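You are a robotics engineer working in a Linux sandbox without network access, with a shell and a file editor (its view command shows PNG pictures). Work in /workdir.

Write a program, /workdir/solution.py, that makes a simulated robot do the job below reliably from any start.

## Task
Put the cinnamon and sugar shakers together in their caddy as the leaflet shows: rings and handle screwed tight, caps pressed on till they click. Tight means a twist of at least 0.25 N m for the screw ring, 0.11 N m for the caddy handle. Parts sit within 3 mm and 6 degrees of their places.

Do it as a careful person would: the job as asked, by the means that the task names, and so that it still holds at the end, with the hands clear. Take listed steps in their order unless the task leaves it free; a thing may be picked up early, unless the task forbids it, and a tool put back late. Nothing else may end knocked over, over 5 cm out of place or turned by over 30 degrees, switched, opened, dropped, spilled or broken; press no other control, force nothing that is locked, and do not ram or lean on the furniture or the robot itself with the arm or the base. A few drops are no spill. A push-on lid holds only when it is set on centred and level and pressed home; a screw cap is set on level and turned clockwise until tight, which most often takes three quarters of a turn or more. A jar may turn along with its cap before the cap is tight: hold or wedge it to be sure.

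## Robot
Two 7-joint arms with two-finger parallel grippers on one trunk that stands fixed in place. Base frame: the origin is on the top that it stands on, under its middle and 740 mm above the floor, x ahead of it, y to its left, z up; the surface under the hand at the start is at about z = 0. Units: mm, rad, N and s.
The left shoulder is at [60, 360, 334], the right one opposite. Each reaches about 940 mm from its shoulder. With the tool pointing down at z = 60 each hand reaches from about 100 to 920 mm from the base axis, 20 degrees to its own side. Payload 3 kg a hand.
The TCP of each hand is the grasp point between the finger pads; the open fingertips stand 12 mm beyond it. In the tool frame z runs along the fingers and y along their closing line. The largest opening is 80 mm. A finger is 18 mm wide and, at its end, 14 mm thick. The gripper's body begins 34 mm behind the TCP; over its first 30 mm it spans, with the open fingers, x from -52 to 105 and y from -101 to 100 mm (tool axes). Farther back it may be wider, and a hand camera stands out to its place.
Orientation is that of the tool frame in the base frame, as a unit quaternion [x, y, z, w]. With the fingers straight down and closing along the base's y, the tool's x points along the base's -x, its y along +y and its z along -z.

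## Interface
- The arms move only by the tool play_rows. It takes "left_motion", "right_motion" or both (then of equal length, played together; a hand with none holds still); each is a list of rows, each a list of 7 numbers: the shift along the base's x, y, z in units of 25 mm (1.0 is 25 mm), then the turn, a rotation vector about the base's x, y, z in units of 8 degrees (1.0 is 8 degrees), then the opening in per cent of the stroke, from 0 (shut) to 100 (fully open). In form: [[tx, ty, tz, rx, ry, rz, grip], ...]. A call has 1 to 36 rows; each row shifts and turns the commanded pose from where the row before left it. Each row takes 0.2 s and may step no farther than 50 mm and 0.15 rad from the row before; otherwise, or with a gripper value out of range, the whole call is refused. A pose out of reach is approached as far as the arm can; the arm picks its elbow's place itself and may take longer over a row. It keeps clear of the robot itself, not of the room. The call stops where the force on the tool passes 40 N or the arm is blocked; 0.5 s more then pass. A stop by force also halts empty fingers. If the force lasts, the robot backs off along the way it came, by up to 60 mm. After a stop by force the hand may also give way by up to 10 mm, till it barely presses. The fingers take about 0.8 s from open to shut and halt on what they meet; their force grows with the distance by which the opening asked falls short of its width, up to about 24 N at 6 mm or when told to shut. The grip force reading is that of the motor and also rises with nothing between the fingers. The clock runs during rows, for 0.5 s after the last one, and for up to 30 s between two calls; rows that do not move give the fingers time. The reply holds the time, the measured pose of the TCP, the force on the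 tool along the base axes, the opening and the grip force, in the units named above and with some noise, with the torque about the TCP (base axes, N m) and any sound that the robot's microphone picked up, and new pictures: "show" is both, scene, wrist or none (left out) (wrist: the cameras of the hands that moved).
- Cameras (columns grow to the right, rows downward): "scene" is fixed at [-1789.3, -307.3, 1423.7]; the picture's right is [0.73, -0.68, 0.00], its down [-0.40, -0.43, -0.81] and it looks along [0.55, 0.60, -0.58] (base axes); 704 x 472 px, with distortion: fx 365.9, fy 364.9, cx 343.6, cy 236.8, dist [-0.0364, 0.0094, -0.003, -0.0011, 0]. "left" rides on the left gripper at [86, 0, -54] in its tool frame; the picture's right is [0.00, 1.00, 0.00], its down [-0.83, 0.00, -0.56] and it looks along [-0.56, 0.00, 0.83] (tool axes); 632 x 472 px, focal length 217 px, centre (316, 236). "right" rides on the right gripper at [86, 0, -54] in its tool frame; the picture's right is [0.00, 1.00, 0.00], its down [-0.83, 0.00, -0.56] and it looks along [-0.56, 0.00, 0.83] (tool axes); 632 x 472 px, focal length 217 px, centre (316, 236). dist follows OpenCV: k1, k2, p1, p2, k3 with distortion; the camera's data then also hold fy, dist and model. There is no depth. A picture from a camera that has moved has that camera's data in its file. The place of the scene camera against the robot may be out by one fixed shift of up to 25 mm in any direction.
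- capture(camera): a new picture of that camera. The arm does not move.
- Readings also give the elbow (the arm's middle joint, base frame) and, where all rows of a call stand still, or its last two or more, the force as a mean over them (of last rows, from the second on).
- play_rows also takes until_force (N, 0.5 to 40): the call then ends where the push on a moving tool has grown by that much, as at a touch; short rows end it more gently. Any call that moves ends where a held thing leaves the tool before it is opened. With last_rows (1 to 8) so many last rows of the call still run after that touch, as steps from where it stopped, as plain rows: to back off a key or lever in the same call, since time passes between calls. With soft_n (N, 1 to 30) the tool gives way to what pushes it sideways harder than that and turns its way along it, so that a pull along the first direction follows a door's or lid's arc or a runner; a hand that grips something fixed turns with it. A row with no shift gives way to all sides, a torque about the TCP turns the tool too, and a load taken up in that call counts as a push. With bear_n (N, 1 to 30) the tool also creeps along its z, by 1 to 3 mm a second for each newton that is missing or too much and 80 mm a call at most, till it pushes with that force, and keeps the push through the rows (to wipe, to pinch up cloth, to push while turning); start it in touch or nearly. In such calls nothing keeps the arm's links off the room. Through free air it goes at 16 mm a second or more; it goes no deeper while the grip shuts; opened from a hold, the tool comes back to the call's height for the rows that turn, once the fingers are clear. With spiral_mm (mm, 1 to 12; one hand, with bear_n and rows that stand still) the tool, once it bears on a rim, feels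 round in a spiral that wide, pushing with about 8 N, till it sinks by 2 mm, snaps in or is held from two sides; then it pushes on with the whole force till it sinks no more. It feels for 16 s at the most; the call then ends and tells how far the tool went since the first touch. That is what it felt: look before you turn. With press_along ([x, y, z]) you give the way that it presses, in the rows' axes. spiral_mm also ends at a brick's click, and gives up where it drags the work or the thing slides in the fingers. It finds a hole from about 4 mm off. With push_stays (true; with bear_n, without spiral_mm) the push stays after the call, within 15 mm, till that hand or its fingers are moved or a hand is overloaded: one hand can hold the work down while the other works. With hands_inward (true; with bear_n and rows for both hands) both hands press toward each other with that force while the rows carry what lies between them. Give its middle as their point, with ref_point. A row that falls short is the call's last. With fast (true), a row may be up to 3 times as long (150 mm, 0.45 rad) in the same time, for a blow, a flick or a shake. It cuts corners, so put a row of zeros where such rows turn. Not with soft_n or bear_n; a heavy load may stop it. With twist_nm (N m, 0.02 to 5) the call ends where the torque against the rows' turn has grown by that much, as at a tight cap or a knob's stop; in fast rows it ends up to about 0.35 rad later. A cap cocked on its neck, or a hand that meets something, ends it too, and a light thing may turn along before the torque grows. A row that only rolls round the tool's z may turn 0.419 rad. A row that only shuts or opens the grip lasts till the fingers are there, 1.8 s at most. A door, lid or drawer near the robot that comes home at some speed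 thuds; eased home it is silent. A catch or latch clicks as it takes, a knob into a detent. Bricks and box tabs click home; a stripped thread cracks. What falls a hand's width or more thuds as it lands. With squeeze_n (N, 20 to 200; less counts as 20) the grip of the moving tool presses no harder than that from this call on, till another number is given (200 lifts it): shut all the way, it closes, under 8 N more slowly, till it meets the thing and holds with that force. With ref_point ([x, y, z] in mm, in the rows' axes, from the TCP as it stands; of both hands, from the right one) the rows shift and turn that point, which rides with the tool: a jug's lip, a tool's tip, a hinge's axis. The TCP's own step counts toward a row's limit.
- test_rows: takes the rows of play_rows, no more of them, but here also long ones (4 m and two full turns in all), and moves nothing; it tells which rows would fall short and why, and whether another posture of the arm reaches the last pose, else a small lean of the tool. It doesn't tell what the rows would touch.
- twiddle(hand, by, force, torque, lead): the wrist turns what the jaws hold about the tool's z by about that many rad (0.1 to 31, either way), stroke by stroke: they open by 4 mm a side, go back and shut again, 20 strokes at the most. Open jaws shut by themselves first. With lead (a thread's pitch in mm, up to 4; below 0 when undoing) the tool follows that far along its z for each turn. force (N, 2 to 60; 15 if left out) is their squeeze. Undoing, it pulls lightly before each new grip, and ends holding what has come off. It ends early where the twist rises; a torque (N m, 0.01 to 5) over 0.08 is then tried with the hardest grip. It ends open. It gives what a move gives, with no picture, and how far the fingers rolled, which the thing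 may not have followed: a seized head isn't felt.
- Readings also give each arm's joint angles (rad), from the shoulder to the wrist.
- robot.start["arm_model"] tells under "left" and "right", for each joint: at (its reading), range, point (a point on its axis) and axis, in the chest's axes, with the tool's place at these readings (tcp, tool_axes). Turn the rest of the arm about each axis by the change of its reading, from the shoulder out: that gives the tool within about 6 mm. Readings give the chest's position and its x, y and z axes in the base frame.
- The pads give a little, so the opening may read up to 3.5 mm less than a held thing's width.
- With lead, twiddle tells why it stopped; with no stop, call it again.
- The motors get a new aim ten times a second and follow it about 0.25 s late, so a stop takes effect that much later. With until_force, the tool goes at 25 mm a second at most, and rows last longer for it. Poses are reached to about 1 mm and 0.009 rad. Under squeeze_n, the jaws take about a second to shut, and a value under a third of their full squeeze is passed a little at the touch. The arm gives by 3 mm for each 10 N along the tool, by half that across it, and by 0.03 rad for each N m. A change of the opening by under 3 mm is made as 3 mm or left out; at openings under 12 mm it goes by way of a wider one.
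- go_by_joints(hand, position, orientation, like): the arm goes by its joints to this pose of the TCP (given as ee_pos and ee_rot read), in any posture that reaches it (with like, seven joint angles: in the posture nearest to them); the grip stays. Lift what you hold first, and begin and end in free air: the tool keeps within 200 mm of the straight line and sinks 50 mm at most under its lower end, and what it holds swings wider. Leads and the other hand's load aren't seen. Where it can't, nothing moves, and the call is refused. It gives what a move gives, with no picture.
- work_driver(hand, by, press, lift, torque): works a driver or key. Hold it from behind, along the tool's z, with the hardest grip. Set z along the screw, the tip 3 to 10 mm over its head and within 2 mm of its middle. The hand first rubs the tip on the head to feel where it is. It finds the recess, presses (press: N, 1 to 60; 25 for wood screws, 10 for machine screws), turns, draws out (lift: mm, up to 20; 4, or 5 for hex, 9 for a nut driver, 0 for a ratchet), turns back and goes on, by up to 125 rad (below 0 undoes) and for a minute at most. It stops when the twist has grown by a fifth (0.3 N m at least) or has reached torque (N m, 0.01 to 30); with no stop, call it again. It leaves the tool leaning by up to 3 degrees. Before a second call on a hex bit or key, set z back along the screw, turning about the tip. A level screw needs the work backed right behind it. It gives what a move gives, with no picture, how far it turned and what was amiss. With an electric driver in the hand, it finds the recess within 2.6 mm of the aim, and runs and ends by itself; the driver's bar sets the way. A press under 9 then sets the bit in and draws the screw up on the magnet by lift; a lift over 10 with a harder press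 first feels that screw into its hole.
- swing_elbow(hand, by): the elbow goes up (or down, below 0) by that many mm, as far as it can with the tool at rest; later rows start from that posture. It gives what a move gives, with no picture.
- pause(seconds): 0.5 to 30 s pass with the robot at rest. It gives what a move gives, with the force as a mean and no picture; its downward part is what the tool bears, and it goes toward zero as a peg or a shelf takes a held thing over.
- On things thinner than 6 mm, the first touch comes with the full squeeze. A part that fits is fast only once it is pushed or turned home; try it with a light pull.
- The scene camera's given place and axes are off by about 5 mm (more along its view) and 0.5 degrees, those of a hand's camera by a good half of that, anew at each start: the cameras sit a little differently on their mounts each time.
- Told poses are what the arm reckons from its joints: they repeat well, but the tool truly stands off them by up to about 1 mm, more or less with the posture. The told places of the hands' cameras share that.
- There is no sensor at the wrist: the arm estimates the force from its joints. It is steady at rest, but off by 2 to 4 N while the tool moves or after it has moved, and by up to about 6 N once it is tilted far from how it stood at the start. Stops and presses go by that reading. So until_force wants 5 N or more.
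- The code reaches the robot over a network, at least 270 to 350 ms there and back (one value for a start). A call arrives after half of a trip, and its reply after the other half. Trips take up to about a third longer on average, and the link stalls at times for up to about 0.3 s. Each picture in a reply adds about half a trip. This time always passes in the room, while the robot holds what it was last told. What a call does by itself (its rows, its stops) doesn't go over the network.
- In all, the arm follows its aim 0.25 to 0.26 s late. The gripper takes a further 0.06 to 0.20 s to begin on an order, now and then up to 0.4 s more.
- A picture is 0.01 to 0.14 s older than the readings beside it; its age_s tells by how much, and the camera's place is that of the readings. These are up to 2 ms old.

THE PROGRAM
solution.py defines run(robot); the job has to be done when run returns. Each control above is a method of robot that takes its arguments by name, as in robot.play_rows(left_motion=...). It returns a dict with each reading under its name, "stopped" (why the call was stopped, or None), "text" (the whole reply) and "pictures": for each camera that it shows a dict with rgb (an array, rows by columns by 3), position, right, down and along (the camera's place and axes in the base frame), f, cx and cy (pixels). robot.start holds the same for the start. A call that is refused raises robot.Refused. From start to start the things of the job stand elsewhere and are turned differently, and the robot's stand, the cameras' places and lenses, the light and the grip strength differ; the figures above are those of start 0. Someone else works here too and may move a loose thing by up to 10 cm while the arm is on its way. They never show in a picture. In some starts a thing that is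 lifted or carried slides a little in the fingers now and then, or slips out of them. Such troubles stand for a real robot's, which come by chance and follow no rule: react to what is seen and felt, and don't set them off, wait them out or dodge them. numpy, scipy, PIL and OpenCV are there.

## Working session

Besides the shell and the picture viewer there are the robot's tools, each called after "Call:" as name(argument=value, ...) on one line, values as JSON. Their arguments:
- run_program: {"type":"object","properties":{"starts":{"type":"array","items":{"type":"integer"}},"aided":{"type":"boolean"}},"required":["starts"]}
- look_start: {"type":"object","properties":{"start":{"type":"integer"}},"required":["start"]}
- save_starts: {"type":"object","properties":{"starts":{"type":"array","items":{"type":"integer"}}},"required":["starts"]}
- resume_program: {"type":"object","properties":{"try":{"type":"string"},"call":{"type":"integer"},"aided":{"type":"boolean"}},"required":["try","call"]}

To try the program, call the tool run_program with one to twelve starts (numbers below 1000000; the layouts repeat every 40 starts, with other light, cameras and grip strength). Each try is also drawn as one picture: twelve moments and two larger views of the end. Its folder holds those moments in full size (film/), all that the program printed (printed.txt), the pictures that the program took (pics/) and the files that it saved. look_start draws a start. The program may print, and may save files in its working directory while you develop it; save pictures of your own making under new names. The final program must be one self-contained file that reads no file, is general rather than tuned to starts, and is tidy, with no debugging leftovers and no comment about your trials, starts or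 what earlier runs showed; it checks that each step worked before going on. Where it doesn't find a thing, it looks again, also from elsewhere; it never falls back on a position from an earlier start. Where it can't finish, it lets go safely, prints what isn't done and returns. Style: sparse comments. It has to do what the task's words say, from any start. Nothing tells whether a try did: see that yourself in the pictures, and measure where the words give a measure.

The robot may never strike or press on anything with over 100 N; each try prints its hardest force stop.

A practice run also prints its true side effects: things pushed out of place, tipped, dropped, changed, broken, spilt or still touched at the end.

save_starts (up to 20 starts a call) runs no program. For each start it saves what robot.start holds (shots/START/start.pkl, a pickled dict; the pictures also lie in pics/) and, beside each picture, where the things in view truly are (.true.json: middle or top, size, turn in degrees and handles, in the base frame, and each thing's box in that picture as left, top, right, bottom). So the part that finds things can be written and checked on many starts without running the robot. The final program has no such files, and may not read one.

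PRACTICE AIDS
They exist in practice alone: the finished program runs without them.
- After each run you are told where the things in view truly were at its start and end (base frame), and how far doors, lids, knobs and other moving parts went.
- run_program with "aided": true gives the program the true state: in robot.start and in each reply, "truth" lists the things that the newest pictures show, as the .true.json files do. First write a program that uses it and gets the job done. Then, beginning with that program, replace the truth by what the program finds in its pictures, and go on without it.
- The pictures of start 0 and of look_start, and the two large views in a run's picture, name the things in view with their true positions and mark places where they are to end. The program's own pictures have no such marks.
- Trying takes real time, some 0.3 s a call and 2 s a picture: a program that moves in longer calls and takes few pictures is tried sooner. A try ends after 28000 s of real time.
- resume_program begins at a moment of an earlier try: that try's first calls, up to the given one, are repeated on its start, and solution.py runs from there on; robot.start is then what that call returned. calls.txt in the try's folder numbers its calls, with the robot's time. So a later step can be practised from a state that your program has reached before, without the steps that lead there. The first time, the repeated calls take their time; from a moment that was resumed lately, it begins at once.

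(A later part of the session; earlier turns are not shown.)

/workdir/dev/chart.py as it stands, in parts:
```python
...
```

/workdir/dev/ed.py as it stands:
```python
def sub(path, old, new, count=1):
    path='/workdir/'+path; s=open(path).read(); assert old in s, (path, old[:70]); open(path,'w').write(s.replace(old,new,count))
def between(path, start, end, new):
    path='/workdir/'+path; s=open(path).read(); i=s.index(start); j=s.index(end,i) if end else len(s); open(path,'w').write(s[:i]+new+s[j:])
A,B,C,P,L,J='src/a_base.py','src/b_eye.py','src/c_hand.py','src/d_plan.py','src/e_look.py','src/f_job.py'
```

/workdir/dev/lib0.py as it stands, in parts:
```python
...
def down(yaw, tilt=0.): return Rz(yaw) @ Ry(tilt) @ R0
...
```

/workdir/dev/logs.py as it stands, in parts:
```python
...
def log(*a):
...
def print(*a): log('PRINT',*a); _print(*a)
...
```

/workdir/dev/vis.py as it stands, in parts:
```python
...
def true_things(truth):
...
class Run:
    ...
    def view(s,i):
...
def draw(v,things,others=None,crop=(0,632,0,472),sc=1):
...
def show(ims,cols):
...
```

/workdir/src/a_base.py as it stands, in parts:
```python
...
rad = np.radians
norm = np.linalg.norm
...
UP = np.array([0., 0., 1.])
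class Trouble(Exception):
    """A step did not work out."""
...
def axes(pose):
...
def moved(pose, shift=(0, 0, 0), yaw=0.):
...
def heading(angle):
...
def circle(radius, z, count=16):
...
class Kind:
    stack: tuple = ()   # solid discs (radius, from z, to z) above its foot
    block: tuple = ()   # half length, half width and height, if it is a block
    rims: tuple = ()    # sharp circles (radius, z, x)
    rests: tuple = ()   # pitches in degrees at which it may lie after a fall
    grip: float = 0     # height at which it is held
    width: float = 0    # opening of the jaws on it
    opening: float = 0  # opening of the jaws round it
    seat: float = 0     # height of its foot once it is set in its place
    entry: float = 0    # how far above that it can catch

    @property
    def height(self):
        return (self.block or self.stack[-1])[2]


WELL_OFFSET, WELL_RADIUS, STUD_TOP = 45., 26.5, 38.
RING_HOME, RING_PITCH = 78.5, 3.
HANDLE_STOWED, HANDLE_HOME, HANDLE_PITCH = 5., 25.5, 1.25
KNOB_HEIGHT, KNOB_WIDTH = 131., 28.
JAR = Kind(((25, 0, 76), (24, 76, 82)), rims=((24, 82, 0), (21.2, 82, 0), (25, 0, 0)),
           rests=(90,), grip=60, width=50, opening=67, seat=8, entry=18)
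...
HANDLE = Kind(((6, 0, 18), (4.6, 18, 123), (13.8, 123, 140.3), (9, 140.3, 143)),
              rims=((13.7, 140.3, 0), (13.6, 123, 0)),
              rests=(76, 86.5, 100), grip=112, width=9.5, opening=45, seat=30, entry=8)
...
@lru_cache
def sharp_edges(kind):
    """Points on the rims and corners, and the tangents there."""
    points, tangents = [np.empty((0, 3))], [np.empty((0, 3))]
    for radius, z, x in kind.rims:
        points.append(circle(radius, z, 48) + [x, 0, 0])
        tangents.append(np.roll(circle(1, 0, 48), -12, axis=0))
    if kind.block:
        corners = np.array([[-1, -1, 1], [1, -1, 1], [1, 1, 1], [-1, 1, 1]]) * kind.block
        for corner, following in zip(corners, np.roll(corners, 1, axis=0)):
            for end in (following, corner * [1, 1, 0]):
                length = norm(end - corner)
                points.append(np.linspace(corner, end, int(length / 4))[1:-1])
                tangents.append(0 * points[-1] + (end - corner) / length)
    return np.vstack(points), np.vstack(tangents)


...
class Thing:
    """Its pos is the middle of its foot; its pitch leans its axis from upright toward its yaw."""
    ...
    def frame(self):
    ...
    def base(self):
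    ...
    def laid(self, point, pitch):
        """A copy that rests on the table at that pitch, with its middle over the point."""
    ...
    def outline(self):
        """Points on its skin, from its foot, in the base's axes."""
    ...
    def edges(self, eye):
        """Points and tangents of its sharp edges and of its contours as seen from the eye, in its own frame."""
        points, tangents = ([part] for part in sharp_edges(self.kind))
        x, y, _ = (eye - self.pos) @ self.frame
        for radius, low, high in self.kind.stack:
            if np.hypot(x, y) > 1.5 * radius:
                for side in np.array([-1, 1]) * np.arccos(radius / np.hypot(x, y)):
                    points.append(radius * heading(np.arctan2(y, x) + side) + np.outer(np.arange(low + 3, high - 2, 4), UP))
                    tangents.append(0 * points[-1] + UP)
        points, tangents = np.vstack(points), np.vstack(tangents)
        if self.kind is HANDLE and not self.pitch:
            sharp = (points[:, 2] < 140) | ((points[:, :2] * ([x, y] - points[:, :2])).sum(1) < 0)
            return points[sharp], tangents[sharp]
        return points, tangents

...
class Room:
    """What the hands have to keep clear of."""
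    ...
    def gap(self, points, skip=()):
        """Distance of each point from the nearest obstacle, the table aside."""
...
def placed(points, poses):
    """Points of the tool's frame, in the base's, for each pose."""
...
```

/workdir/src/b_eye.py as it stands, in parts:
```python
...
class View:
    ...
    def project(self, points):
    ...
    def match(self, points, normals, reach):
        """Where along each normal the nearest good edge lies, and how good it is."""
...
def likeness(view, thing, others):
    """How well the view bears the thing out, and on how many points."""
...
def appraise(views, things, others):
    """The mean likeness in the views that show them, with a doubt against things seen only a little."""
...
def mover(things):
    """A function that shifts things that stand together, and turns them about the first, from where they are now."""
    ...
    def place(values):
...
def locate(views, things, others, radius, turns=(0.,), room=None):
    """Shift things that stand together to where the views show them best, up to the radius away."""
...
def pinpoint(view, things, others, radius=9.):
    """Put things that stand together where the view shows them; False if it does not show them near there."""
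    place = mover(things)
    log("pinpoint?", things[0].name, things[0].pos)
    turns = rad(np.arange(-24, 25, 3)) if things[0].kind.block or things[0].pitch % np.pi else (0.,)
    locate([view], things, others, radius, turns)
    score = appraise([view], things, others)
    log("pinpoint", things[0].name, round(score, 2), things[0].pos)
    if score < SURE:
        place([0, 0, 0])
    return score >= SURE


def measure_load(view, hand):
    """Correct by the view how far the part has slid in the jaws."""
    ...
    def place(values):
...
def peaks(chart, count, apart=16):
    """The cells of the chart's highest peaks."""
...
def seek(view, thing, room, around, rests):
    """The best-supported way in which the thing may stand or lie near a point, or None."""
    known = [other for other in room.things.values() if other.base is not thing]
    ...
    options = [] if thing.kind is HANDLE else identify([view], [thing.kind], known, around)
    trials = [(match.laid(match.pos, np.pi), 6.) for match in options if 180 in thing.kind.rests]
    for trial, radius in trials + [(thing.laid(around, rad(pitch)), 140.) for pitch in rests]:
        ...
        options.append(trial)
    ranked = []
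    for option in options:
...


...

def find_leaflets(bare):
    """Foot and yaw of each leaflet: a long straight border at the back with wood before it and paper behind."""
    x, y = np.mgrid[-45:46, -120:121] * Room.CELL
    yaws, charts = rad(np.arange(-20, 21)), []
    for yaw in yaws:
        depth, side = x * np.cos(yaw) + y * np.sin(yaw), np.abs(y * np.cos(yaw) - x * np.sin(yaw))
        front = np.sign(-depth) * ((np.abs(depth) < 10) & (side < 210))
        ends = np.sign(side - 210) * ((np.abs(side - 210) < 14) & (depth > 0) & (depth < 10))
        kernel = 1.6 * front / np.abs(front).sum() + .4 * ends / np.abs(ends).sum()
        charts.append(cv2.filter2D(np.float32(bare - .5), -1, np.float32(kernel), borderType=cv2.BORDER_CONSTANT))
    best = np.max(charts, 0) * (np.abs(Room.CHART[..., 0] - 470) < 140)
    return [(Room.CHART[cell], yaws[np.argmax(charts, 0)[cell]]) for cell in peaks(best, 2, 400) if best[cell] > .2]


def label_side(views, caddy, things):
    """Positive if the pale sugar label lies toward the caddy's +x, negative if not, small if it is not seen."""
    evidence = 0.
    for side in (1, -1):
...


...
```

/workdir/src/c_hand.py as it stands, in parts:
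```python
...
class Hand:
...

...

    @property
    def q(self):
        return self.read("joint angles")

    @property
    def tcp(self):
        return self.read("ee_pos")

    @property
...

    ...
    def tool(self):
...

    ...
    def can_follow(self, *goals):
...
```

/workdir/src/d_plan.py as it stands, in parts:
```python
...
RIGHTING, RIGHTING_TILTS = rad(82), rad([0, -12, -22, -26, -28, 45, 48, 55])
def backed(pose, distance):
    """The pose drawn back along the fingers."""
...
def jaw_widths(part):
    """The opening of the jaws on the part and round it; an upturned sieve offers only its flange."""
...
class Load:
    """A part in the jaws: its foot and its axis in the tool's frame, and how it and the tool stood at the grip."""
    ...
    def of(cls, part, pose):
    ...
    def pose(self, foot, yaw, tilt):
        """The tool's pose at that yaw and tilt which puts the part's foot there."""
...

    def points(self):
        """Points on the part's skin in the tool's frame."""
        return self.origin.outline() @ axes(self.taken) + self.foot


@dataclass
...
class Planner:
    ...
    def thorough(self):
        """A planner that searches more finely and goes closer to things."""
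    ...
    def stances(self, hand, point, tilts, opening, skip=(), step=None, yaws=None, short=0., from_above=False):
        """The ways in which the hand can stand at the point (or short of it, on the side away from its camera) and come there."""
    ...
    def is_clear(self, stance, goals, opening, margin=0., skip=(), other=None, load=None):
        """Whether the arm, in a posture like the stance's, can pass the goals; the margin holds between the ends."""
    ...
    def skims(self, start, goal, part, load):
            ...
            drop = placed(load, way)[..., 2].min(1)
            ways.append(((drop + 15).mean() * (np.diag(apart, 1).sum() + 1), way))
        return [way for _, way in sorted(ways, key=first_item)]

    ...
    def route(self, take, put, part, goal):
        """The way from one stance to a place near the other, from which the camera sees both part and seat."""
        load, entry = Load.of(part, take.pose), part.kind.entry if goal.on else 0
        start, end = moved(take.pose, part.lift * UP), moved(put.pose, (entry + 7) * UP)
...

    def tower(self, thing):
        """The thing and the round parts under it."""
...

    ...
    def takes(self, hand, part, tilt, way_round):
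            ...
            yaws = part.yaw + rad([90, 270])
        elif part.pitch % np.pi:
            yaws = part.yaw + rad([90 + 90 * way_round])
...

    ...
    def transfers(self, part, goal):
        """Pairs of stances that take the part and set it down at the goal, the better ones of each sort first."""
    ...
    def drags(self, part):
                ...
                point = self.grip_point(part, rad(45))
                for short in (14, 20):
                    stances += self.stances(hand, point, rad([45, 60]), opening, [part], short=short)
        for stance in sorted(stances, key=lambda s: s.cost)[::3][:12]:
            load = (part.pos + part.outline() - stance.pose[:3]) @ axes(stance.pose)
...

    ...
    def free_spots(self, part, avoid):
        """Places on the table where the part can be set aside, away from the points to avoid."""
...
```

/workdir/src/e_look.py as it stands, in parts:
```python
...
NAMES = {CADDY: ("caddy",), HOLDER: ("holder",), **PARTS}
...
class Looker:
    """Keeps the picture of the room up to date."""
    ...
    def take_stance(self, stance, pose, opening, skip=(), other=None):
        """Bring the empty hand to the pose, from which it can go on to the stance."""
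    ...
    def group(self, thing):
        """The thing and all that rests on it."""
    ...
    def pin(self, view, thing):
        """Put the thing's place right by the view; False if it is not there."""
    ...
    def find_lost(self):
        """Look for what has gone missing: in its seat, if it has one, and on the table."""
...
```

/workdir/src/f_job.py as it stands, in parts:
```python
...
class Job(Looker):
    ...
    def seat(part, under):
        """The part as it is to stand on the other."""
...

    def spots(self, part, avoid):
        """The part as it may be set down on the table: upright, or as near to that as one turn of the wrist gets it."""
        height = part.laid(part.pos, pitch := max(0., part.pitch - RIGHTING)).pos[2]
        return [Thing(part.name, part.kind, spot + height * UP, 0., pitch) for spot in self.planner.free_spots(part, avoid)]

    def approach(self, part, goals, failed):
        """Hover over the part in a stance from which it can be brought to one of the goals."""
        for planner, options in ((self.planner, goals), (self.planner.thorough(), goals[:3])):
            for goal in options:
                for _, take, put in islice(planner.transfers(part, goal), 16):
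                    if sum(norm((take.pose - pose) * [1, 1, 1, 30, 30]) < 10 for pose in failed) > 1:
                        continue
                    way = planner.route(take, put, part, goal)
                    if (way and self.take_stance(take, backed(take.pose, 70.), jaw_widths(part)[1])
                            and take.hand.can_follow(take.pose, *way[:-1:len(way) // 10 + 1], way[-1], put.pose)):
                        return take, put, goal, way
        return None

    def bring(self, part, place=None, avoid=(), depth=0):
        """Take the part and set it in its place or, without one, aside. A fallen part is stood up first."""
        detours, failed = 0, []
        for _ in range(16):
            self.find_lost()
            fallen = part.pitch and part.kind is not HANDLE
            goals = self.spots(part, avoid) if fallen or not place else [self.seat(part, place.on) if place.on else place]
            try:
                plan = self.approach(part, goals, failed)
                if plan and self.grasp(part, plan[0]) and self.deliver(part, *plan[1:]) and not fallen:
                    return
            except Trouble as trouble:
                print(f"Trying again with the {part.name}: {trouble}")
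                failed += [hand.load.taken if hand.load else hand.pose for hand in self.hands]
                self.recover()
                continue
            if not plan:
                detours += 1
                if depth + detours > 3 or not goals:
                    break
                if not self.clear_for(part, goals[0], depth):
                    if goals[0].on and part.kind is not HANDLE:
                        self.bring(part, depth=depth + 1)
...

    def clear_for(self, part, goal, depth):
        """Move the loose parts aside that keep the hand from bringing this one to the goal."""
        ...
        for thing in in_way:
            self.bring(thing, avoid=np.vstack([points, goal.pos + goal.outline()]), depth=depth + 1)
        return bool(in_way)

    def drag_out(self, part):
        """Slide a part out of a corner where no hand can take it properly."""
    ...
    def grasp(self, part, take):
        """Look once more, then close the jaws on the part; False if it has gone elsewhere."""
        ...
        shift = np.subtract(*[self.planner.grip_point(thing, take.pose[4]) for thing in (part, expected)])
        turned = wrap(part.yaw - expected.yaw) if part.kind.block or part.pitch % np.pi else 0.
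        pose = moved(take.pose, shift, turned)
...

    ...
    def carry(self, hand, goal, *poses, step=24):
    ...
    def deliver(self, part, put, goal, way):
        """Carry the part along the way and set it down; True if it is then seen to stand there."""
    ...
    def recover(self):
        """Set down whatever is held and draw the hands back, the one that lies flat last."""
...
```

View /workdir/pics/b.png

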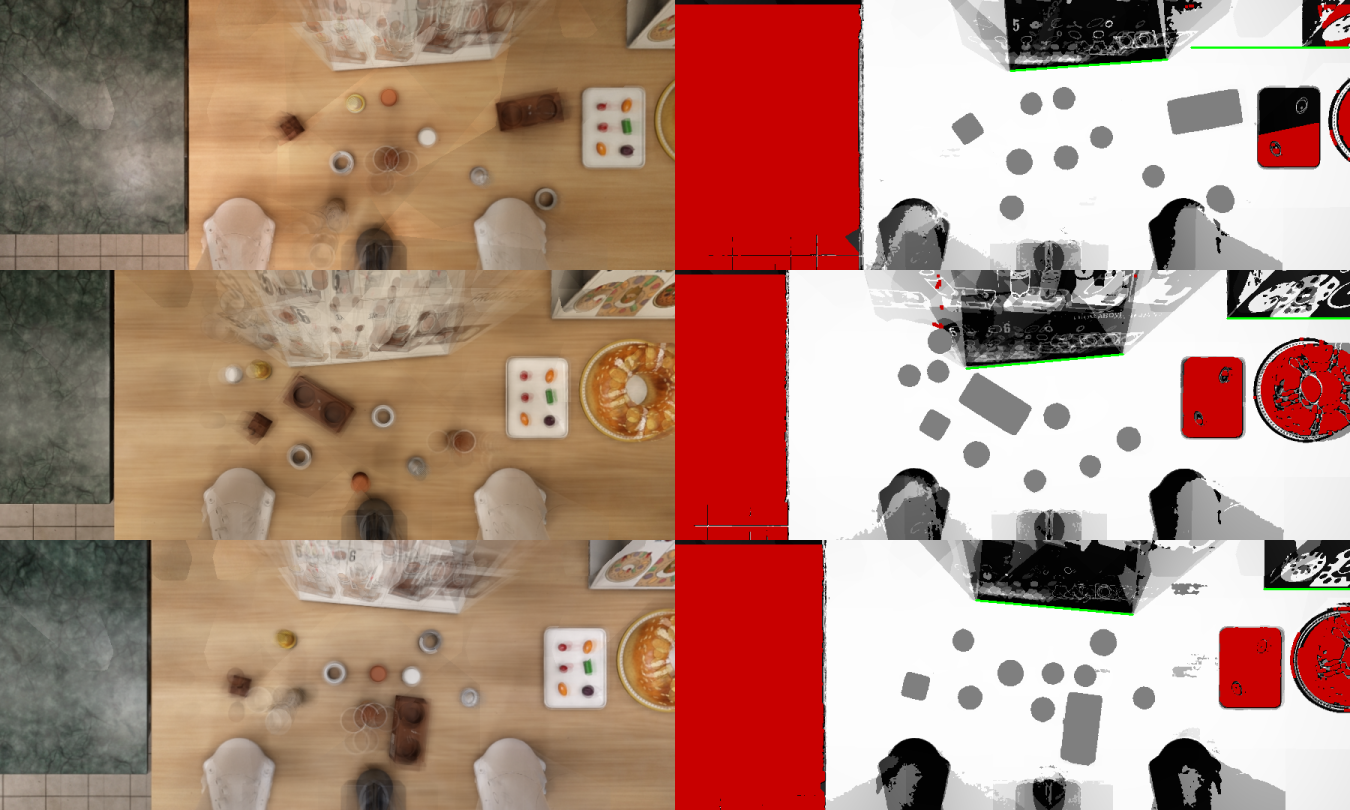

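```bash
cd /workdir/dev && cat > t16.py <<'EOF'
import sys; from vis import *
def restore(name,i):
    R=Run(name); rm=pickle.load(open(f'/workdir/runs/{name}/room.pkl','rb'))
    for h,m in zip(R.hands.values(),rm['mounts']): h.mount=m
    room=M.Room(); room.leaflets,room.sheets,room.clutter=rm['leaflets'],rm['sheets'],rm['clutter']
    K={n:k for k,ns in M.NAMES.items() for n in ns}; K['handle']=M.HANDLE; p=R.P[i]
    for n,v in p['things'].items(): room.things[n]=M.Thing(n,K[n],v[0].copy(),v[1],v[3])
    for n,v in p['things'].items(): room.things[n].on=room.things.get(v[2])
    return R,room
if __name__=='__main__':
    name,part=sys.argv[1],sys.argv[2]; M.log=print; ims=[]
    for i in eval(sys.argv[3]):
        R,room=restore(name,i); v=R.view(i); t=room.things[part]
        print(i,R.P[i]['name'],R.P[i]['call'],[(x['centre'],x['yaw'],x['tilt']) for x in R.P[i]['truth'] if x['name']==part])
        t0=time.time(); m=M.seek(v,t,room,t.middle,t.kind.rests); print(m and (m.middle,np.degrees([m.yaw,m.pitch])),time.time()-t0)
        ims.append(draw(v,[m] if m else []))
    show(ims,2)
EOF
python3 - <<'EOF'
import pickle
P=pickle.load(open('/workdir/runs/033_start1/log.pkl','rb')); print([(i,p['call'],p['name']) for i,p in enumerate(P)][18:])
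EOF
python3 t16.py 033_start1 "cinnamon shaker" "[21,22]"
```

```text
[(18, 64, 'spot caddy'), (19, 75, 'spot caddy'), (20, 84, 'spot cinnamon shaker'), (21, 96, 'overlook'), (22, 101, 'overlook'), (23, 106, 'overlook'), (24, 110, 'scan'), (25, 112, 'scan'), (26, 114, 'scan'), (27, 116, 'scan'), (28, 118, 'scan'), (29, 120, 'scan'), (30, 125, 'scan'), (31, 127, 'scan'), (32, 129, 'scan'), (33, 131, 'scan'), (34, 139, 'spot cinnamon shaker')]
21 overlook 96 [([236.0, -319.0, 25.0], 74.0, 90)]
seek [ 238.74 -309.67   25.  ] [157.  90.] 0.37 129
None 1.8590762615203857
22 overlook 101 [([236.0, -319.0, 25.0], 74.0, 90)]
seek [ 251.14 -346.5    25.  ] [100.  90.] 0.28 159
None 1.6212522983551025
```

View /workdir/pics/b.png

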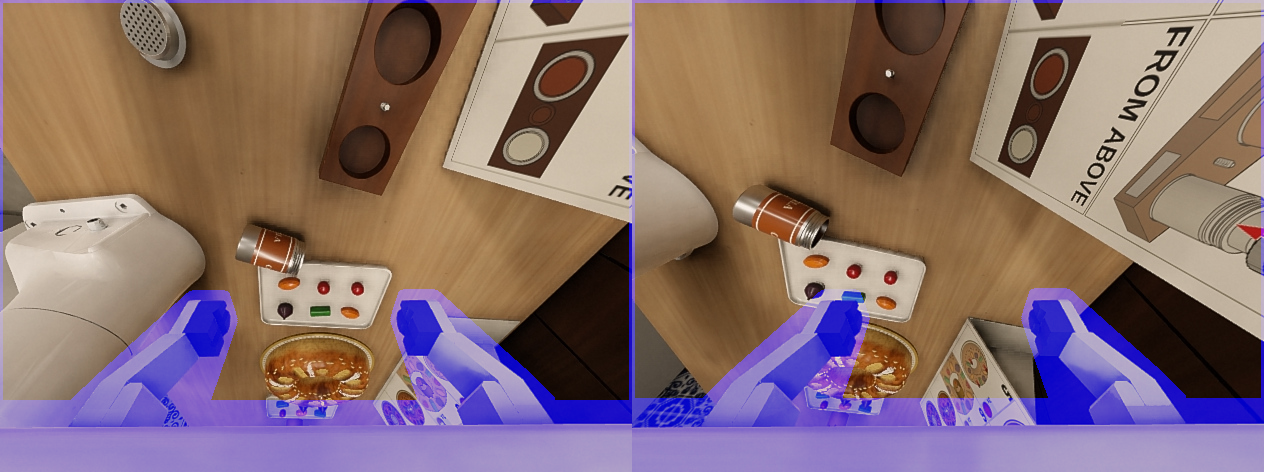

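```bash
cd /workdir/dev && cat > t17.py <<'EOF'
from t16 import *
ims=[]
for name,key in(('033_start3','spot cinnamon'),('033_start3','spot sugar'),('033_start0','inspect cinnamon'),('033_start0','inspect sugar')):
    R=Run(name); i=next(i for i,p in enumerate(R.P) if p['name'].startswith(key)); R,room=restore(name,i); v=R.view(i)
    t=room.things[key.split()[1]+' shaker']; 
    if 'inspect' in key: t.pos=v.tcp+v.tool@R.P[i]['load'][1]
    c=v.project(t.middle).astype(int); r=75 if 'spot' in key else 110; sc=330/(2*r)
    im=cv2.resize(np.ascontiguousarray(v.rgb[c[1]-r:c[1]+r,c[0]-r:c[0]+r,::-1]),(330,330),interpolation=cv2.INTER_CUBIC)
    d=(v.position-t.pos)*[1,1,0]; d/=M.norm(d)
    for z in range(0,83,10):
        u=(v.project(t.pos+25*d+z*M.UP)-c+r+.5)*sc; cv2.circle(im,tuple(np.int32(u)),2,(0,255,0),-1); cv2.putText(im,str(z),tuple(np.int32(u+[4,3])),0,.3,(255,0,0))
    ims.append(im)
show(ims,4)
EOF
python3 t17.py; cd ..; python3 dev/pics.py 033_start1 34 150,480,100,400 1.5 1; cp pics/b.png pics/c.png; cd dev; python3 t17.py; python3 -c "
import cv2,numpy as np
a=cv2.imread('/workdir/pics/b.png');b=cv2.imread('/workdir/pics/c.png');b=np.pad(b,((0,0),(0,a.shape[1]-b.shape[1]),(0,0)));cv2.imwrite('/workdir/pics/b.png',np.vstack([a,b]))"
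```

```text
(no output)
```

View /workdir/pics/b.png

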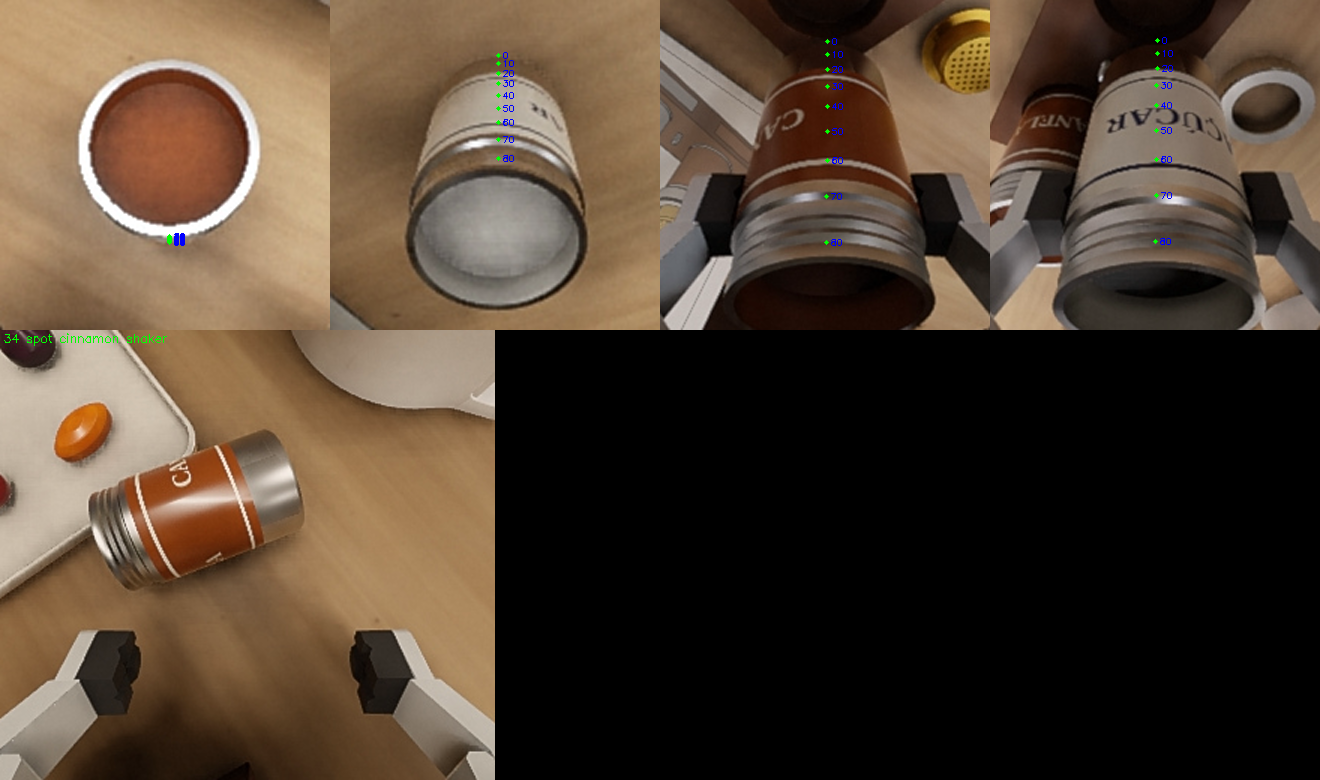

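```bash
cd /workdir/dev && cat t13.py t14.py t12.py; (time python3 t13.py) 2>&1 | tail -20
```

```text
from vis import *
rng=np.random.default_rng(0)
for n in sys.argv[1:]:
    R=Run(n); V=R.survey(); true_cal(R,V); print(n)
    for i in range(R.ns,len(R.P)):
        p=R.P[i]
        if not p['name'].startswith('spot'): continue
        v=R.view(i); T=true_things(p['truth']); nm=p['name'][5:]
        b=p['things'][nm][0]; k=kind_of({'caddy':'shaker caddy','handle':'caddy handle'}.get(nm,nm))
        c=[t for t in T if t.kind is k]
        if not c: print(i,nm,'not in view'); continue
        t=min(c,key=lambda t:M.norm(t.pos-b)); true=t.pos.copy(); t.pos=true+[*rng.uniform(-5,5,2),0]
        M.locate([v],[t],T,9,M.rad(np.arange(-6,7,3)) if k is M.CADDY else (0.,))
        s=M.likeness(v,t,T); e=t.pos-true; t.pos=true
        oth=[(o.name[:4],round(float(l[0]),2),l[1]) for o in T if o is not t for l in [M.likeness(v,o,T)] if l[1]>30 and l[0]<.35]
        print(f'{i} {nm[:9]:9s} z{true[2]:.0f} tilt{np.degrees(np.arccos(-v.tool[2,2])):.0f} {s[0]:.2f} {s[1]}',e[:2].round(1),*oth)
from vis import *
rng=np.random.default_rng(0); ims=[]
for n in sys.argv[1:]:
    R=Run(n); V=R.survey(); true_cal(R,V); print(n)
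    for i in range(R.ns,len(R.P)):
        p=R.P[i]
        if not p['name'].startswith('inspect') or 'caddy' in p['name']: continue
        v=R.view(i); T=true_things(p['truth']); nm,foot,axis=p['load']; h=v.hand
        k=kind_of({'caddy':'shaker caddy','handle':'caddy handle'}.get(nm,nm))
        t=min([t for t in T if t.kind is k],key=lambda t:M.norm(t.pos-h.tcp-h.tool@foot)); true=t.pos.copy()
        h.load=M.Load(t,foot+[rng.uniform(-.7,.7),0,0]+axis*rng.choice([0,3,5]),axis); t0=time.process_time()
        ok=M.measure_load(v,h); d=(t.pos-true); f=h.tool[:,1]; g=np.cross(f,M.UP)
        s=M.likeness(v,t,[])
        und=[o for o in T if o is not t and M.norm((o.pos-(h.tcp+h.tool[:,2]*(h.tcp[2]-60)/-h.tool[2,2]))[:2])<50]
        us=[]
        for o in und:
            tp=o.pos.copy(); o.pos=tp+[*rng.uniform(-3,3,2),0]; M.pinpoint(v,[o],T); l=M.likeness(v,o,T); us.append(f'{o.name[:4]} {l[0]:.2f}/{l[1]} {(o.pos-tp)[:2].round(1)}'); o.pos=tp
        print(f'{i} {nm[:6]:6s} t{np.degrees(np.arccos(-v.tool[2,2])):.0f} {s[0]:.2f}/{s[1]}',np.array([d@g,d@f,d[2]]).round(1),f'lean{np.degrees(np.arccos(min(1,t.frame[2,2]))):.1f}/{t.tilt}',*us)
        ims.append(draw(v,[t]+und,T,(166,466,150,430),1))
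show(ims[:24],6)
from vis import *
KINDS=[M.CADDY,M.HOLDER]+2*[M.JAR,M.SIEVE,M.RING,M.CAP]
for n in sys.argv[1:] or RUNS:
    R=Run(n); V=R.survey(); T=true_things(R.truth); H=list(R.hands.values()); t0=time.process_time()
    def err(F):
        o=[]
        for f in F:
            t=min((t for t in T if t.kind is f.kind),key=lambda t:M.norm(t.pos-f.pos)); o.append(M.norm((t.pos-f.pos)[:2]))
        return np.array(o).round(1)
    F=M.identify(V[:10],KINDS); print(n,'pass1',err(F),round(time.process_time()-t0,1))
    b=M.bare_table(V[:10],F)
    print('  leaf',[((f+96.5*M.heading(y))[:2].round(),round(np.degrees(y))-90) for f,y in M.find_leaflets(b)],[(t['centre'][:2],t['yaw']) for t in R.truth if t['name']=='leaflet'])
    F+=[M.Thing('',M.HANDLE,t.pos+[0,0,5]) for t in F if t.kind is M.HOLDER]
    M.calibrate(V,H,F); m=np.r_[H[0].mount,H[1].mount]; print('  cal',err(F),round(time.process_time()-t0,1))
    F=M.identify(V,KINDS); print('  pass2',err(F),round(time.process_time()-t0,1))
    c=next(t for t in F if t.kind is M.CADDY); tc=next(t for t in T if t.kind is M.CADDY)
    print('  label',round(M.label_side(V,c,F),2),np.degrees(M.wrap(c.yaw-tc.yaw)).round(1),'warm',[(min(T,key=lambda t:M.norm(t.pos-f.pos)).name[:6],round(float(M.warmth(M.nearest(V,f.pos,6),f)),2)) for f in F if f.kind in(M.JAR,M.SIEVE,M.CAP)])
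    print('  mount diff',(m-true_cal(R,V))*np.tile([1,1,1,200,200,200],2))

real	0m0.384s
user	0m0.537s
sys	0m0.052s
```

```bash
cd /workdir/dev && cat > t18.py <<'EOF'
from t16 import *
from collections import defaultdict
rng=np.random.default_rng(0); S=defaultdict(list); only=os.environ.get('K','')
def tr(p,t):
    c=[x for x in true_things(p['truth'] or []) if x.kind is t.kind]
    x=min(c,key=lambda x:M.norm(x.pos-t.pos),default=None)
    return x if x and x.tilt<3 and M.norm(x.pos-t.pos)<9 else None
for n in sys.argv[1:]:
    R0=Run(n)
    for i,p in enumerate(R0.P):
        if not p['name'].startswith(('spot','inspect')) or only not in p['name']: continue
        R,room=restore(n,i,R0); v=R.view(i); T=room.things; what,nm=p['name'].split(' ',1); t=T[nm]; kn=nm.split()[-1]
        L=M.Looker.__new__(M.Looker); L.things=T; L.room=room; L.planner=M.Planner.__new__(M.Planner); L.planner.room=room
        if what=='inspect':
            x=tr(p,t); h=v.hand; h.load=M.Load(t,p['load'][1],p['load'][2],None,None); M.measure_load(v,h)
            if x: S['load '+kn].append((M.likeness(v,t,[])[0],M.norm((t.pos-x.pos)[:2]),abs(t.pos-x.pos)[2],f'{n}:{i}'))
            tops=[o for o in T.values() if o is not t and o.base.name=='caddy' and o.kind is {'shaker':M.CADDY,'sieve':M.JAR,'ring':M.SIEVE,'cap':M.RING,'handle':M.CADDY}[kn]]
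            t=min(tops,key=lambda o:M.norm((o.pos-t.pos)[:2])); kn='seat '+t.name.split()[-1]
        elif t.on: kn+=' on'
        x=tr(p,t)
        if not x: continue
        M.mover(L.group(t))([*rng.uniform(-3,3,2),0]); ok=L.pin(v,t)
        S[kn].append((M.appraise([v],L.group(t),T.values())*ok,M.norm((t.pos-x.pos)[:2]),0,f'{n}:{i}'))
for k in sorted(S):
    a=np.array([r[:3] for r in S[k]]); print(f'{k:12s} n{len(a):3d} score {a[:,0].mean():.2f} min {a[:,0].min():.2f} ({S[k][a[:,0].argmin()][3]}) err {a[:,1].mean():.1f} max {a[:,1].max():.1f} ({S[k][a[:,1].argmax()][3]}) dz {a[:,2].max():.1f}')
EOF
sed -i 's/def restore(name,i):/def restore(name,i,R=None):/; s/    R=Run(name); rm=/    R=R or Run(name); rm=/' t16.py; python3 t18.py 033_start0 033_start3 033_start1 033_start16; python3 t12.py 033_start0 033_start3 027_start17 027_start5 027_start6 | grep pass
cat > e22.py <<'EOF'
from ed import *
sub(A,'''JAR = Kind(((25, 0, 76), (24, 76, 82)), rims=((24, 82, 0), (21.2, 82, 0), (25, 0, 0)),''','''JAR = Kind(((25, 0, 70), (24, 70, 82)),
           rims=((24, 82, 0), (21.2, 82, 0), (25, 0, 0), (25, 20, 0), (25, 24, 0), (25, 61, 0), (25, 66, 0), (24, 75, 0)),''')
EOF
python3 e22.py; echo; K=shaker python3 t18.py 033_start0 033_start3 033_start1 033_start16; K=sieve python3 t18.py 033_start0 033_start3 | grep seat;  python3 t12.py 033_start0 033_start3 027_start17 027_start5 027_start6 | grep pass
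```

```text
caddy        n  6 score 0.69 min 0.64 (033_start0:18) err 0.6 max 1.1 (033_start3:21) dz 0.0
cap          n  6 score 0.76 min 0.72 (033_start16:22) err 0.6 max 1.0 (033_start0:44) dz 0.0
cap on       n 12 score 0.67 min 0.61 (033_start3:48) err 0.6 max 1.1 (033_start0:53) dz 0.0
handle on    n  5 score 0.74 min 0.71 (033_start3:57) err 0.6 max 0.8 (033_start3:58) dz 0.0
load cap     n  4 score 0.53 min 0.41 (033_start0:45) err 0.7 max 1.0 (033_start3:50) dz 0.5
load handle  n  1 score 0.68 min 0.68 (033_start3:55) err 0.3 max 0.3 (033_start3:55) dz 0.2
load ring    n  4 score 0.70 min 0.63 (033_start3:40) err 0.6 max 0.7 (033_start0:35) dz 0.3
load shaker  n  4 score 0.57 min 0.44 (033_start0:26) err 0.5 max 1.1 (033_start3:26) dz 1.1
load sieve   n  4 score 0.59 min 0.50 (033_start3:29) err 0.5 max 0.8 (033_start3:32) dz 0.5
ring         n  4 score 0.68 min 0.58 (033_start0:34) err 0.5 max 0.6 (033_start0:34) dz 0.0
ring on      n 12 score 0.69 min 0.62 (033_start0:36) err 0.6 max 1.1 (033_start3:38) dz 0.0
seat caddy   n  6 score 0.69 min 0.53 (033_start0:55) err 2.3 max 9.5 (033_start0:55) dz 0.0
seat ring    n  4 score 0.74 min 0.70 (033_start0:45) err 0.4 max 0.5 (033_start3:50) dz 0.0
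seat shaker  n  4 score 0.78 min 0.66 (033_start0:32) err 0.4 max 0.6 (033_start0:29) dz 0.0
seat sieve   n  4 score 0.64 min 0.62 (033_start3:40) err 0.4 max 0.7 (033_start3:35) dz 0.0
shaker       n  6 score 0.65 min 0.55 (033_start0:23) err 0.7 max 1.7 (033_start1:20) dz 0.0
shaker on    n  4 score 0.78 min 0.72 (033_start0:22) err 0.5 max 0.9 (033_start3:24) dz 0.0
sieve        n  4 score 0.69 min 0.64 (033_start3:31) err 0.4 max 0.8 (033_start0:28) dz 0.0
sieve on     n  4 score 0.67 min 0.56 (033_start0:33) err 0.6 max 0.7 (033_start0:33) dz 0.0
033_start0 pass1 [3.  2.8 2.7 2.6 2.2 2.9 1.5 2.4 1.9 2.3] 6.7
  pass2 [0.5 1.1 0.2 0.6 0.9 0.9 0.6 0.6 0.3 1. ] 22.3
033_start3 pass1 [1.5 3.4 3.6 4.  4.5 4.6 0.8 3.5 1.9 2.7] 6.2
  pass2 [0.7 0.8 0.8 0.7 0.5 0.8 0.7 0.6 0.7 0.8] 21.0
027_start17 pass1 [2.2 3.  2.  2.9 2.4 2.  2.4 3.1 2.5 2.7] 6.6
  pass2 [1.  0.6 1.1 0.1 1.1 0.9 0.6 2.  1.  0.9] 21.6
027_start5 pass1 [3.6 3.7 4.1 4.3 1.8 3.4 2.9 3.3 4.7 3.1] 6.3
  pass2 [1.1 0.2 0.3 0.3 0.7 1.1 0.6 0.8 0.9 0.9] 21.1
027_start6 pass1 [1.5 3.4 1.  1.6 4.2 3.7 3.3 1.5 1.7 3.1] 6.3
  pass2 [0.9 0.4 0.8 0.4 0.9 0.7 0.3 1.  0.5 0.2] 21.6

load shaker  n  4 score 0.60 min 0.50 (033_start3:26) err 0.5 max 1.0 (033_start3:26) dz 1.0
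seat caddy   n  4 score 0.72 min 0.54 (033_start3:26) err 0.8 max 1.0 (033_start0:26) dz 0.0
shaker       n  6 score 0.62 min 0.53 (033_start0:25) err 0.7 max 1.8 (033_start1:20) dz 0.0
shaker on    n  4 score 0.70 min 0.64 (033_start0:22) err 0.6 max 1.0 (033_start0:22) dz 0.0
seat shaker  n  4 score 0.74 min 0.69 (033_start0:32) err 0.4 max 0.5 (033_start0:29) dz 0.0
033_start0 pass1 [3.  2.8 2.7 2.6 2.2 2.9 1.5 2.5 1.9 1.9] 7.1
  pass2 [0.5 1.1 0.7 0.8 0.9 0.5 0.3 0.6 0.3 0.8] 22.8
033_start3 pass1 [1.5 3.4 1.  3.6 4.  4.5 4.6 0.8 3.7 2.7] 6.6
  pass2 [0.7 0.8 0.8 0.7 0.5 0.8 0.7 0.6 0.7 0.8] 22.4
027_start17 pass1 [2.2 3.  2.  2.9 3.1 2.  2.4 2.5 2.7 2.2] 6.6
  pass2 [1.  0.6 1.2 0.2 1.  1.  2.  1.  0.8 0.6] 21.6
027_start5 pass1 [3.6 3.7 4.1 1.8 3.4 2.5 3.3 4.1 4.7 3.1] 6.3
  pass2 [1.2 0.3 0.3 0.2 0.7 1.1 0.8 0.5 0.9 0.8] 21.3
027_start6 pass1 [1.5 3.4 1.  1.6 4.2 3.7 3.4 1.7 1.4 3.1] 6.5
  pass2 [0.9 0.4 0.8 0.4 0.9 0.7 0.3 1.  0.1 0.6] 21.5
```

```bash
cd /workdir/dev && cat > e23.py <<'EOF'
from ed import *
sub(A,'''JAR = Kind(((25, 0, 70), (24, 70, 82)),
           rims=((24, 82, 0), (21.2, 82, 0), (25, 0, 0), (25, 20, 0), (25, 24, 0), (25, 61, 0), (25, 66, 0), (24, 75, 0)),
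''','''JAR = Kind(((25, 0, 70), (24, 70, 82)), rims=((24, 82, 0), (21.2, 82, 0), (25, 0, 0)),
           bands=((25, 20, 0), (25, 24, 0), (25, 61, 0), (25, 66, 0), (24, 72, 0), (24, 76, 0)),
''')
sub(A,'''    rests: tuple = () ''','''    bands: tuple = ()   # printed circles, which tell its ends apart when it lies on its side
    rests: tuple = () ''')
sub(A,'def sharp_edges(kind):','def sharp_edges(kind, lying):')
sub(A,'in kind.rims:','in kind.rims + kind.bands * lying:')
sub(A,'sharp_edges(self.kind))','sharp_edges(self.kind, self.lying))')
sub(A,'''    @property
    def lift(self):
        """How far it has to rise before it may move sideways."""
        return 18 + (''','''    @property
    def lying(self):
        return bool(0 < self.pitch < np.pi)

    @property
    def lift(self):
        """How far it has to rise before it may move sideways."""
        return 14 + self.kind.sag + (''')
sub(A,'''        return (self.block or self.stack[-1])[2]
''','''        return (self.block or self.stack[-1])[2]

    @property
    def sag(self):
        """How far it may slide down in the jaws and still be held."""
        return float(np.clip(self.height - self.grip, 4, 22))
''')
sub(B,"things[0].kind.block or things[0].pitch % np.pi","things[0].kind.block or things[0].lying")
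sub(P,"elif part.pitch % np.pi:","elif part.lying:")
sub(J,"part.kind.block or part.pitch % np.pi","part.kind.block or part.lying")
between(B,'''    trials = [(match.laid''','''    ranked = []''','''    trials = [match.laid(match.pos, np.pi) for match in options if 180 in thing.kind.rests]
    for pitch in rests:
        trial = thing.laid(around, rad(pitch))
        turns = rad(np.arange(0, 360, 4 if thing.kind is HANDLE else 10)) if trial.lying else (0.,)
        locate([view], [trial], [], 140., turns, room)
        trials += [trial, copy(trial)]
        mover(trials[-1:])([0, 0, np.pi])
    for trial in trials:
        locate([view], [trial], [], 12., rad(np.arange(-10, 11, 2)) if trial.lying else (0.,))
    options += trials
''')
between(B,'def find_leaflets','def label_side','''def find_leaflets(bare):
    """Foot and yaw of each leaflet: a long straight border at the back with wood before it and paper behind."""
    border = np.minimum(np.roll(2 * bare - 1, 2, axis=0), np.roll(1 - 2 * bare, -2, axis=0))
    border = np.pad(np.float32(border), ((0, 0), (100, 0)))
    x, y = np.mgrid[-45:46, -110:111] * Room.CELL
    yaws, charts = rad(np.arange(-20, 21)), []
    for yaw in yaws:
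        line = (np.abs(x * np.cos(yaw) + y * np.sin(yaw)) < 4) & (np.abs(y * np.cos(yaw) - x * np.sin(yaw)) < 210)
        charts.append(cv2.filter2D(border, -1, np.float32(line / line.sum()), borderType=cv2.BORDER_CONSTANT))
    best = np.max(charts, 0) * (np.abs(Room.CHART[:, :1, 0] - 470) < 140)
    log("leaflets", [best[cell] for cell in peaks(best, 2, 400)])
    return [(Room.CORNER + Room.CELL * np.array([row, column - 100, 0]), yaws[np.argmax(charts, 0)[row, column]])
            for row, column in peaks(best, 2, 400) if best[row, column] > .08]


''')
sub(P,'''    def points(self):
        """Points on the part's skin in the tool's frame."""
        return self.origin.outline() @ axes(self.taken) + self.foot
''','''    def points(self):
        """Points on the part's skin in the tool's frame, and as many where it would be had it slid down."""
        skin = self.origin.outline()
        return np.vstack([skin, skin - self.part.kind.sag * UP]) @ axes(self.taken) + self.foot
''')
between(P,'''        load, entry = Load.of(part, take.pose)''','''    def tower''','''        load = Load.of(part, take.pose)
        skin = np.split(load.points(), 2)[0]
        if not goal.on and self.room.gap(placed(skin, put.pose), [part]).min() < 8:
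            return None
        height = part.kind.entry + 30 if goal.on else part.lift
        for rise, back in ((0, 40), (0, 0), (25, 40), (75, 40), (75, 0))[3 * (part.kind is HANDLE):]:
            above = moved(put.pose, (height + rise) * UP)
            hover = moved(above, back * bool(goal.on) * heading(put.pose[3]))
            if self.is_clear(put, [hover, above], part.kind.width, 8, [part], load=load.points()):
                return self.carry(take, moved(take.pose, part.lift * UP), hover, above, load)
        return None

''')
sub(P,"ways.append(((drop + 15).mean()","ways.append(((drop + 15 + part.kind.sag).mean()")
sub(P,'''                for short in (14, 20):
                    stances += self.stances(hand, point, rad([45, 60]), opening, [part], short=short)''','''                for short in (14, 20):
                    stances += self.stances(hand, point, rad([45, 60]), opening, [part], short=short,
                                            yaws=part.yaw + rad([0, 180]) if part.lying else None)''')
between(J,'    def spots(self','    def clear_for','''    def spots(self, part, avoid):
        """The part as it may be set down on the table: upright, as near to that as a turn of the wrist gets it, or as it lies."""
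        pitches = {max(0., part.pitch - RIGHTING), part.pitch}
        return [[Thing(part.name, part.kind, spot + part.laid(spot, pitch).pos * UP, 0., pitch)
                 for spot in self.planner.free_spots(part, avoid)] for pitch in sorted(pitches)]

    def approach(self, part, choices, failed):
        """Hover over the part in a stance from which it can be brought to one of the goals, the earlier lists first."""
        for goals, planner in product(choices, (self.planner, self.planner.thorough())):
            for goal in goals[:6 if planner is self.planner else 2]:
                for _, take, put in islice(planner.transfers(part, goal), 16):
                    if sum(norm((take.pose - pose) * [1, 1, 1, 30, 30]) < 10 for pose in failed) > 1:
                        continue
                    way = planner.route(take, put, part, goal)
                    if (way and self.take_stance(take, backed(take.pose, 70.), jaw_widths(part)[1])
                            and take.hand.can_follow(take.pose, *way[:-1:len(way) // 10 + 1], way[-1], put.pose)):
                        return take, put, goal, way
        return None

    def bring(self, part, place=None, avoid=(), depth=0):
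        """Take the part and set it in its place or, without one, aside. A fallen part is stood up first."""
        detours, failed = depth, []
        for _ in range(20):
            self.find_lost()
            fallen = part.pitch and part.kind is not HANDLE
            choices = self.spots(part, avoid) if fallen or not place else \\
                [[self.seat(part, place.on) if place.on else place]]
            try:
                plan = self.approach(part, choices, failed)
                if not plan:
                    detours += 1
                    if detours > 3 or not choices[0] or not self.make_way(part, choices[0][0], depth + 1):
                        break
                elif self.grasp(part, plan[0]) and self.deliver(part, *plan[1:]) and not fallen:
                    return
            except Trouble as trouble:
                print(f"Trying again with the {part.name}: {trouble}")
                failed += [hand.load.taken if hand.load else hand.pose for hand in self.hands]
                self.recover()
        raise Trouble(f"the {part.name} could not be brought to its place")

    def make_way(self, part, goal, depth):
        """Do something about a part that cannot be brought to the goal from where it is; False if nothing helps."""
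        if self.clear_for(part, goal, depth):
            return True
        if goal.on and part.kind is not HANDLE:
            self.bring(part, depth=depth)
            return True
        return not part.on and self.drag_out(part)

''')
sub(J,"goal.pos + goal.outline()]), depth=depth + 1)","goal.pos + goal.outline()]), depth=depth)")
EOF
python3 e23.py && python3 t16.py 033_start1 "cinnamon shaker" "[21,22,33]" && sed -i 's/^ims=\[\]/ims=[]; M.log=print/' chart.py && python3 chart.py 033_start16 033_start1 033_start0 033_start3
```

```text
21 overlook 96 [([236.0, -319.0, 25.0], 74.0, 90)]
seek [ 240.54 -338.62   25.  ] [88. 90.] 0.33 309
seek [ 243.54 -336.13   25.  ] [262.  90.] 0.27 251
None 4.586435079574585
22 overlook 101 [([236.0, -319.0, 25.0], 74.0, 90)]
seek [ 235.28 -320.7    25.  ] [344.  90.] 0.61 309
seek [ 235.34 -320.55   25.  ] [523.  90.] 0.47 259
(array([ 235.28, -320.7 ,   25.  ]), array([343.53,  90.  ])) 4.727147579193115
33 scan 131 [([236.0, -319.0, 25.0], 74.0, 90)]
seek [ 236.81 -319.63   25.  ] [345.  90.] 0.52 316
seek [ 237.08 -320.04   25.  ] [524.  90.] 0.46 266
(array([ 236.81, -319.63,   25.  ]), array([344.67,  90.  ])) 4.4011852741241455
leaflets [np.float32(0.7306313), np.float32(0.24939777)]
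033_start16 [(array([ 486., -112.,    0.]), 4), (array([ 530., -886.,    0.]), 0)]
leaflets [np.float32(0.6257498), np.float32(0.40668035)]
033_start1 [(array([416.,  14.,   0.]), 5), (array([ 530., -682.,    0.]), 0)]
leaflets [np.float32(0.72595733), np.float32(0.4928535)]
033_start0 [(array([480.,  -8.,   0.]), -5), (array([ 528., -782.,    0.]), 0)]
leaflets [np.float32(0.7921185), np.float32(0.25499597)]
033_start3 [(array([ 498., -214.,    0.]), 7), (array([ 528., -886.,    0.]), 0)]
```

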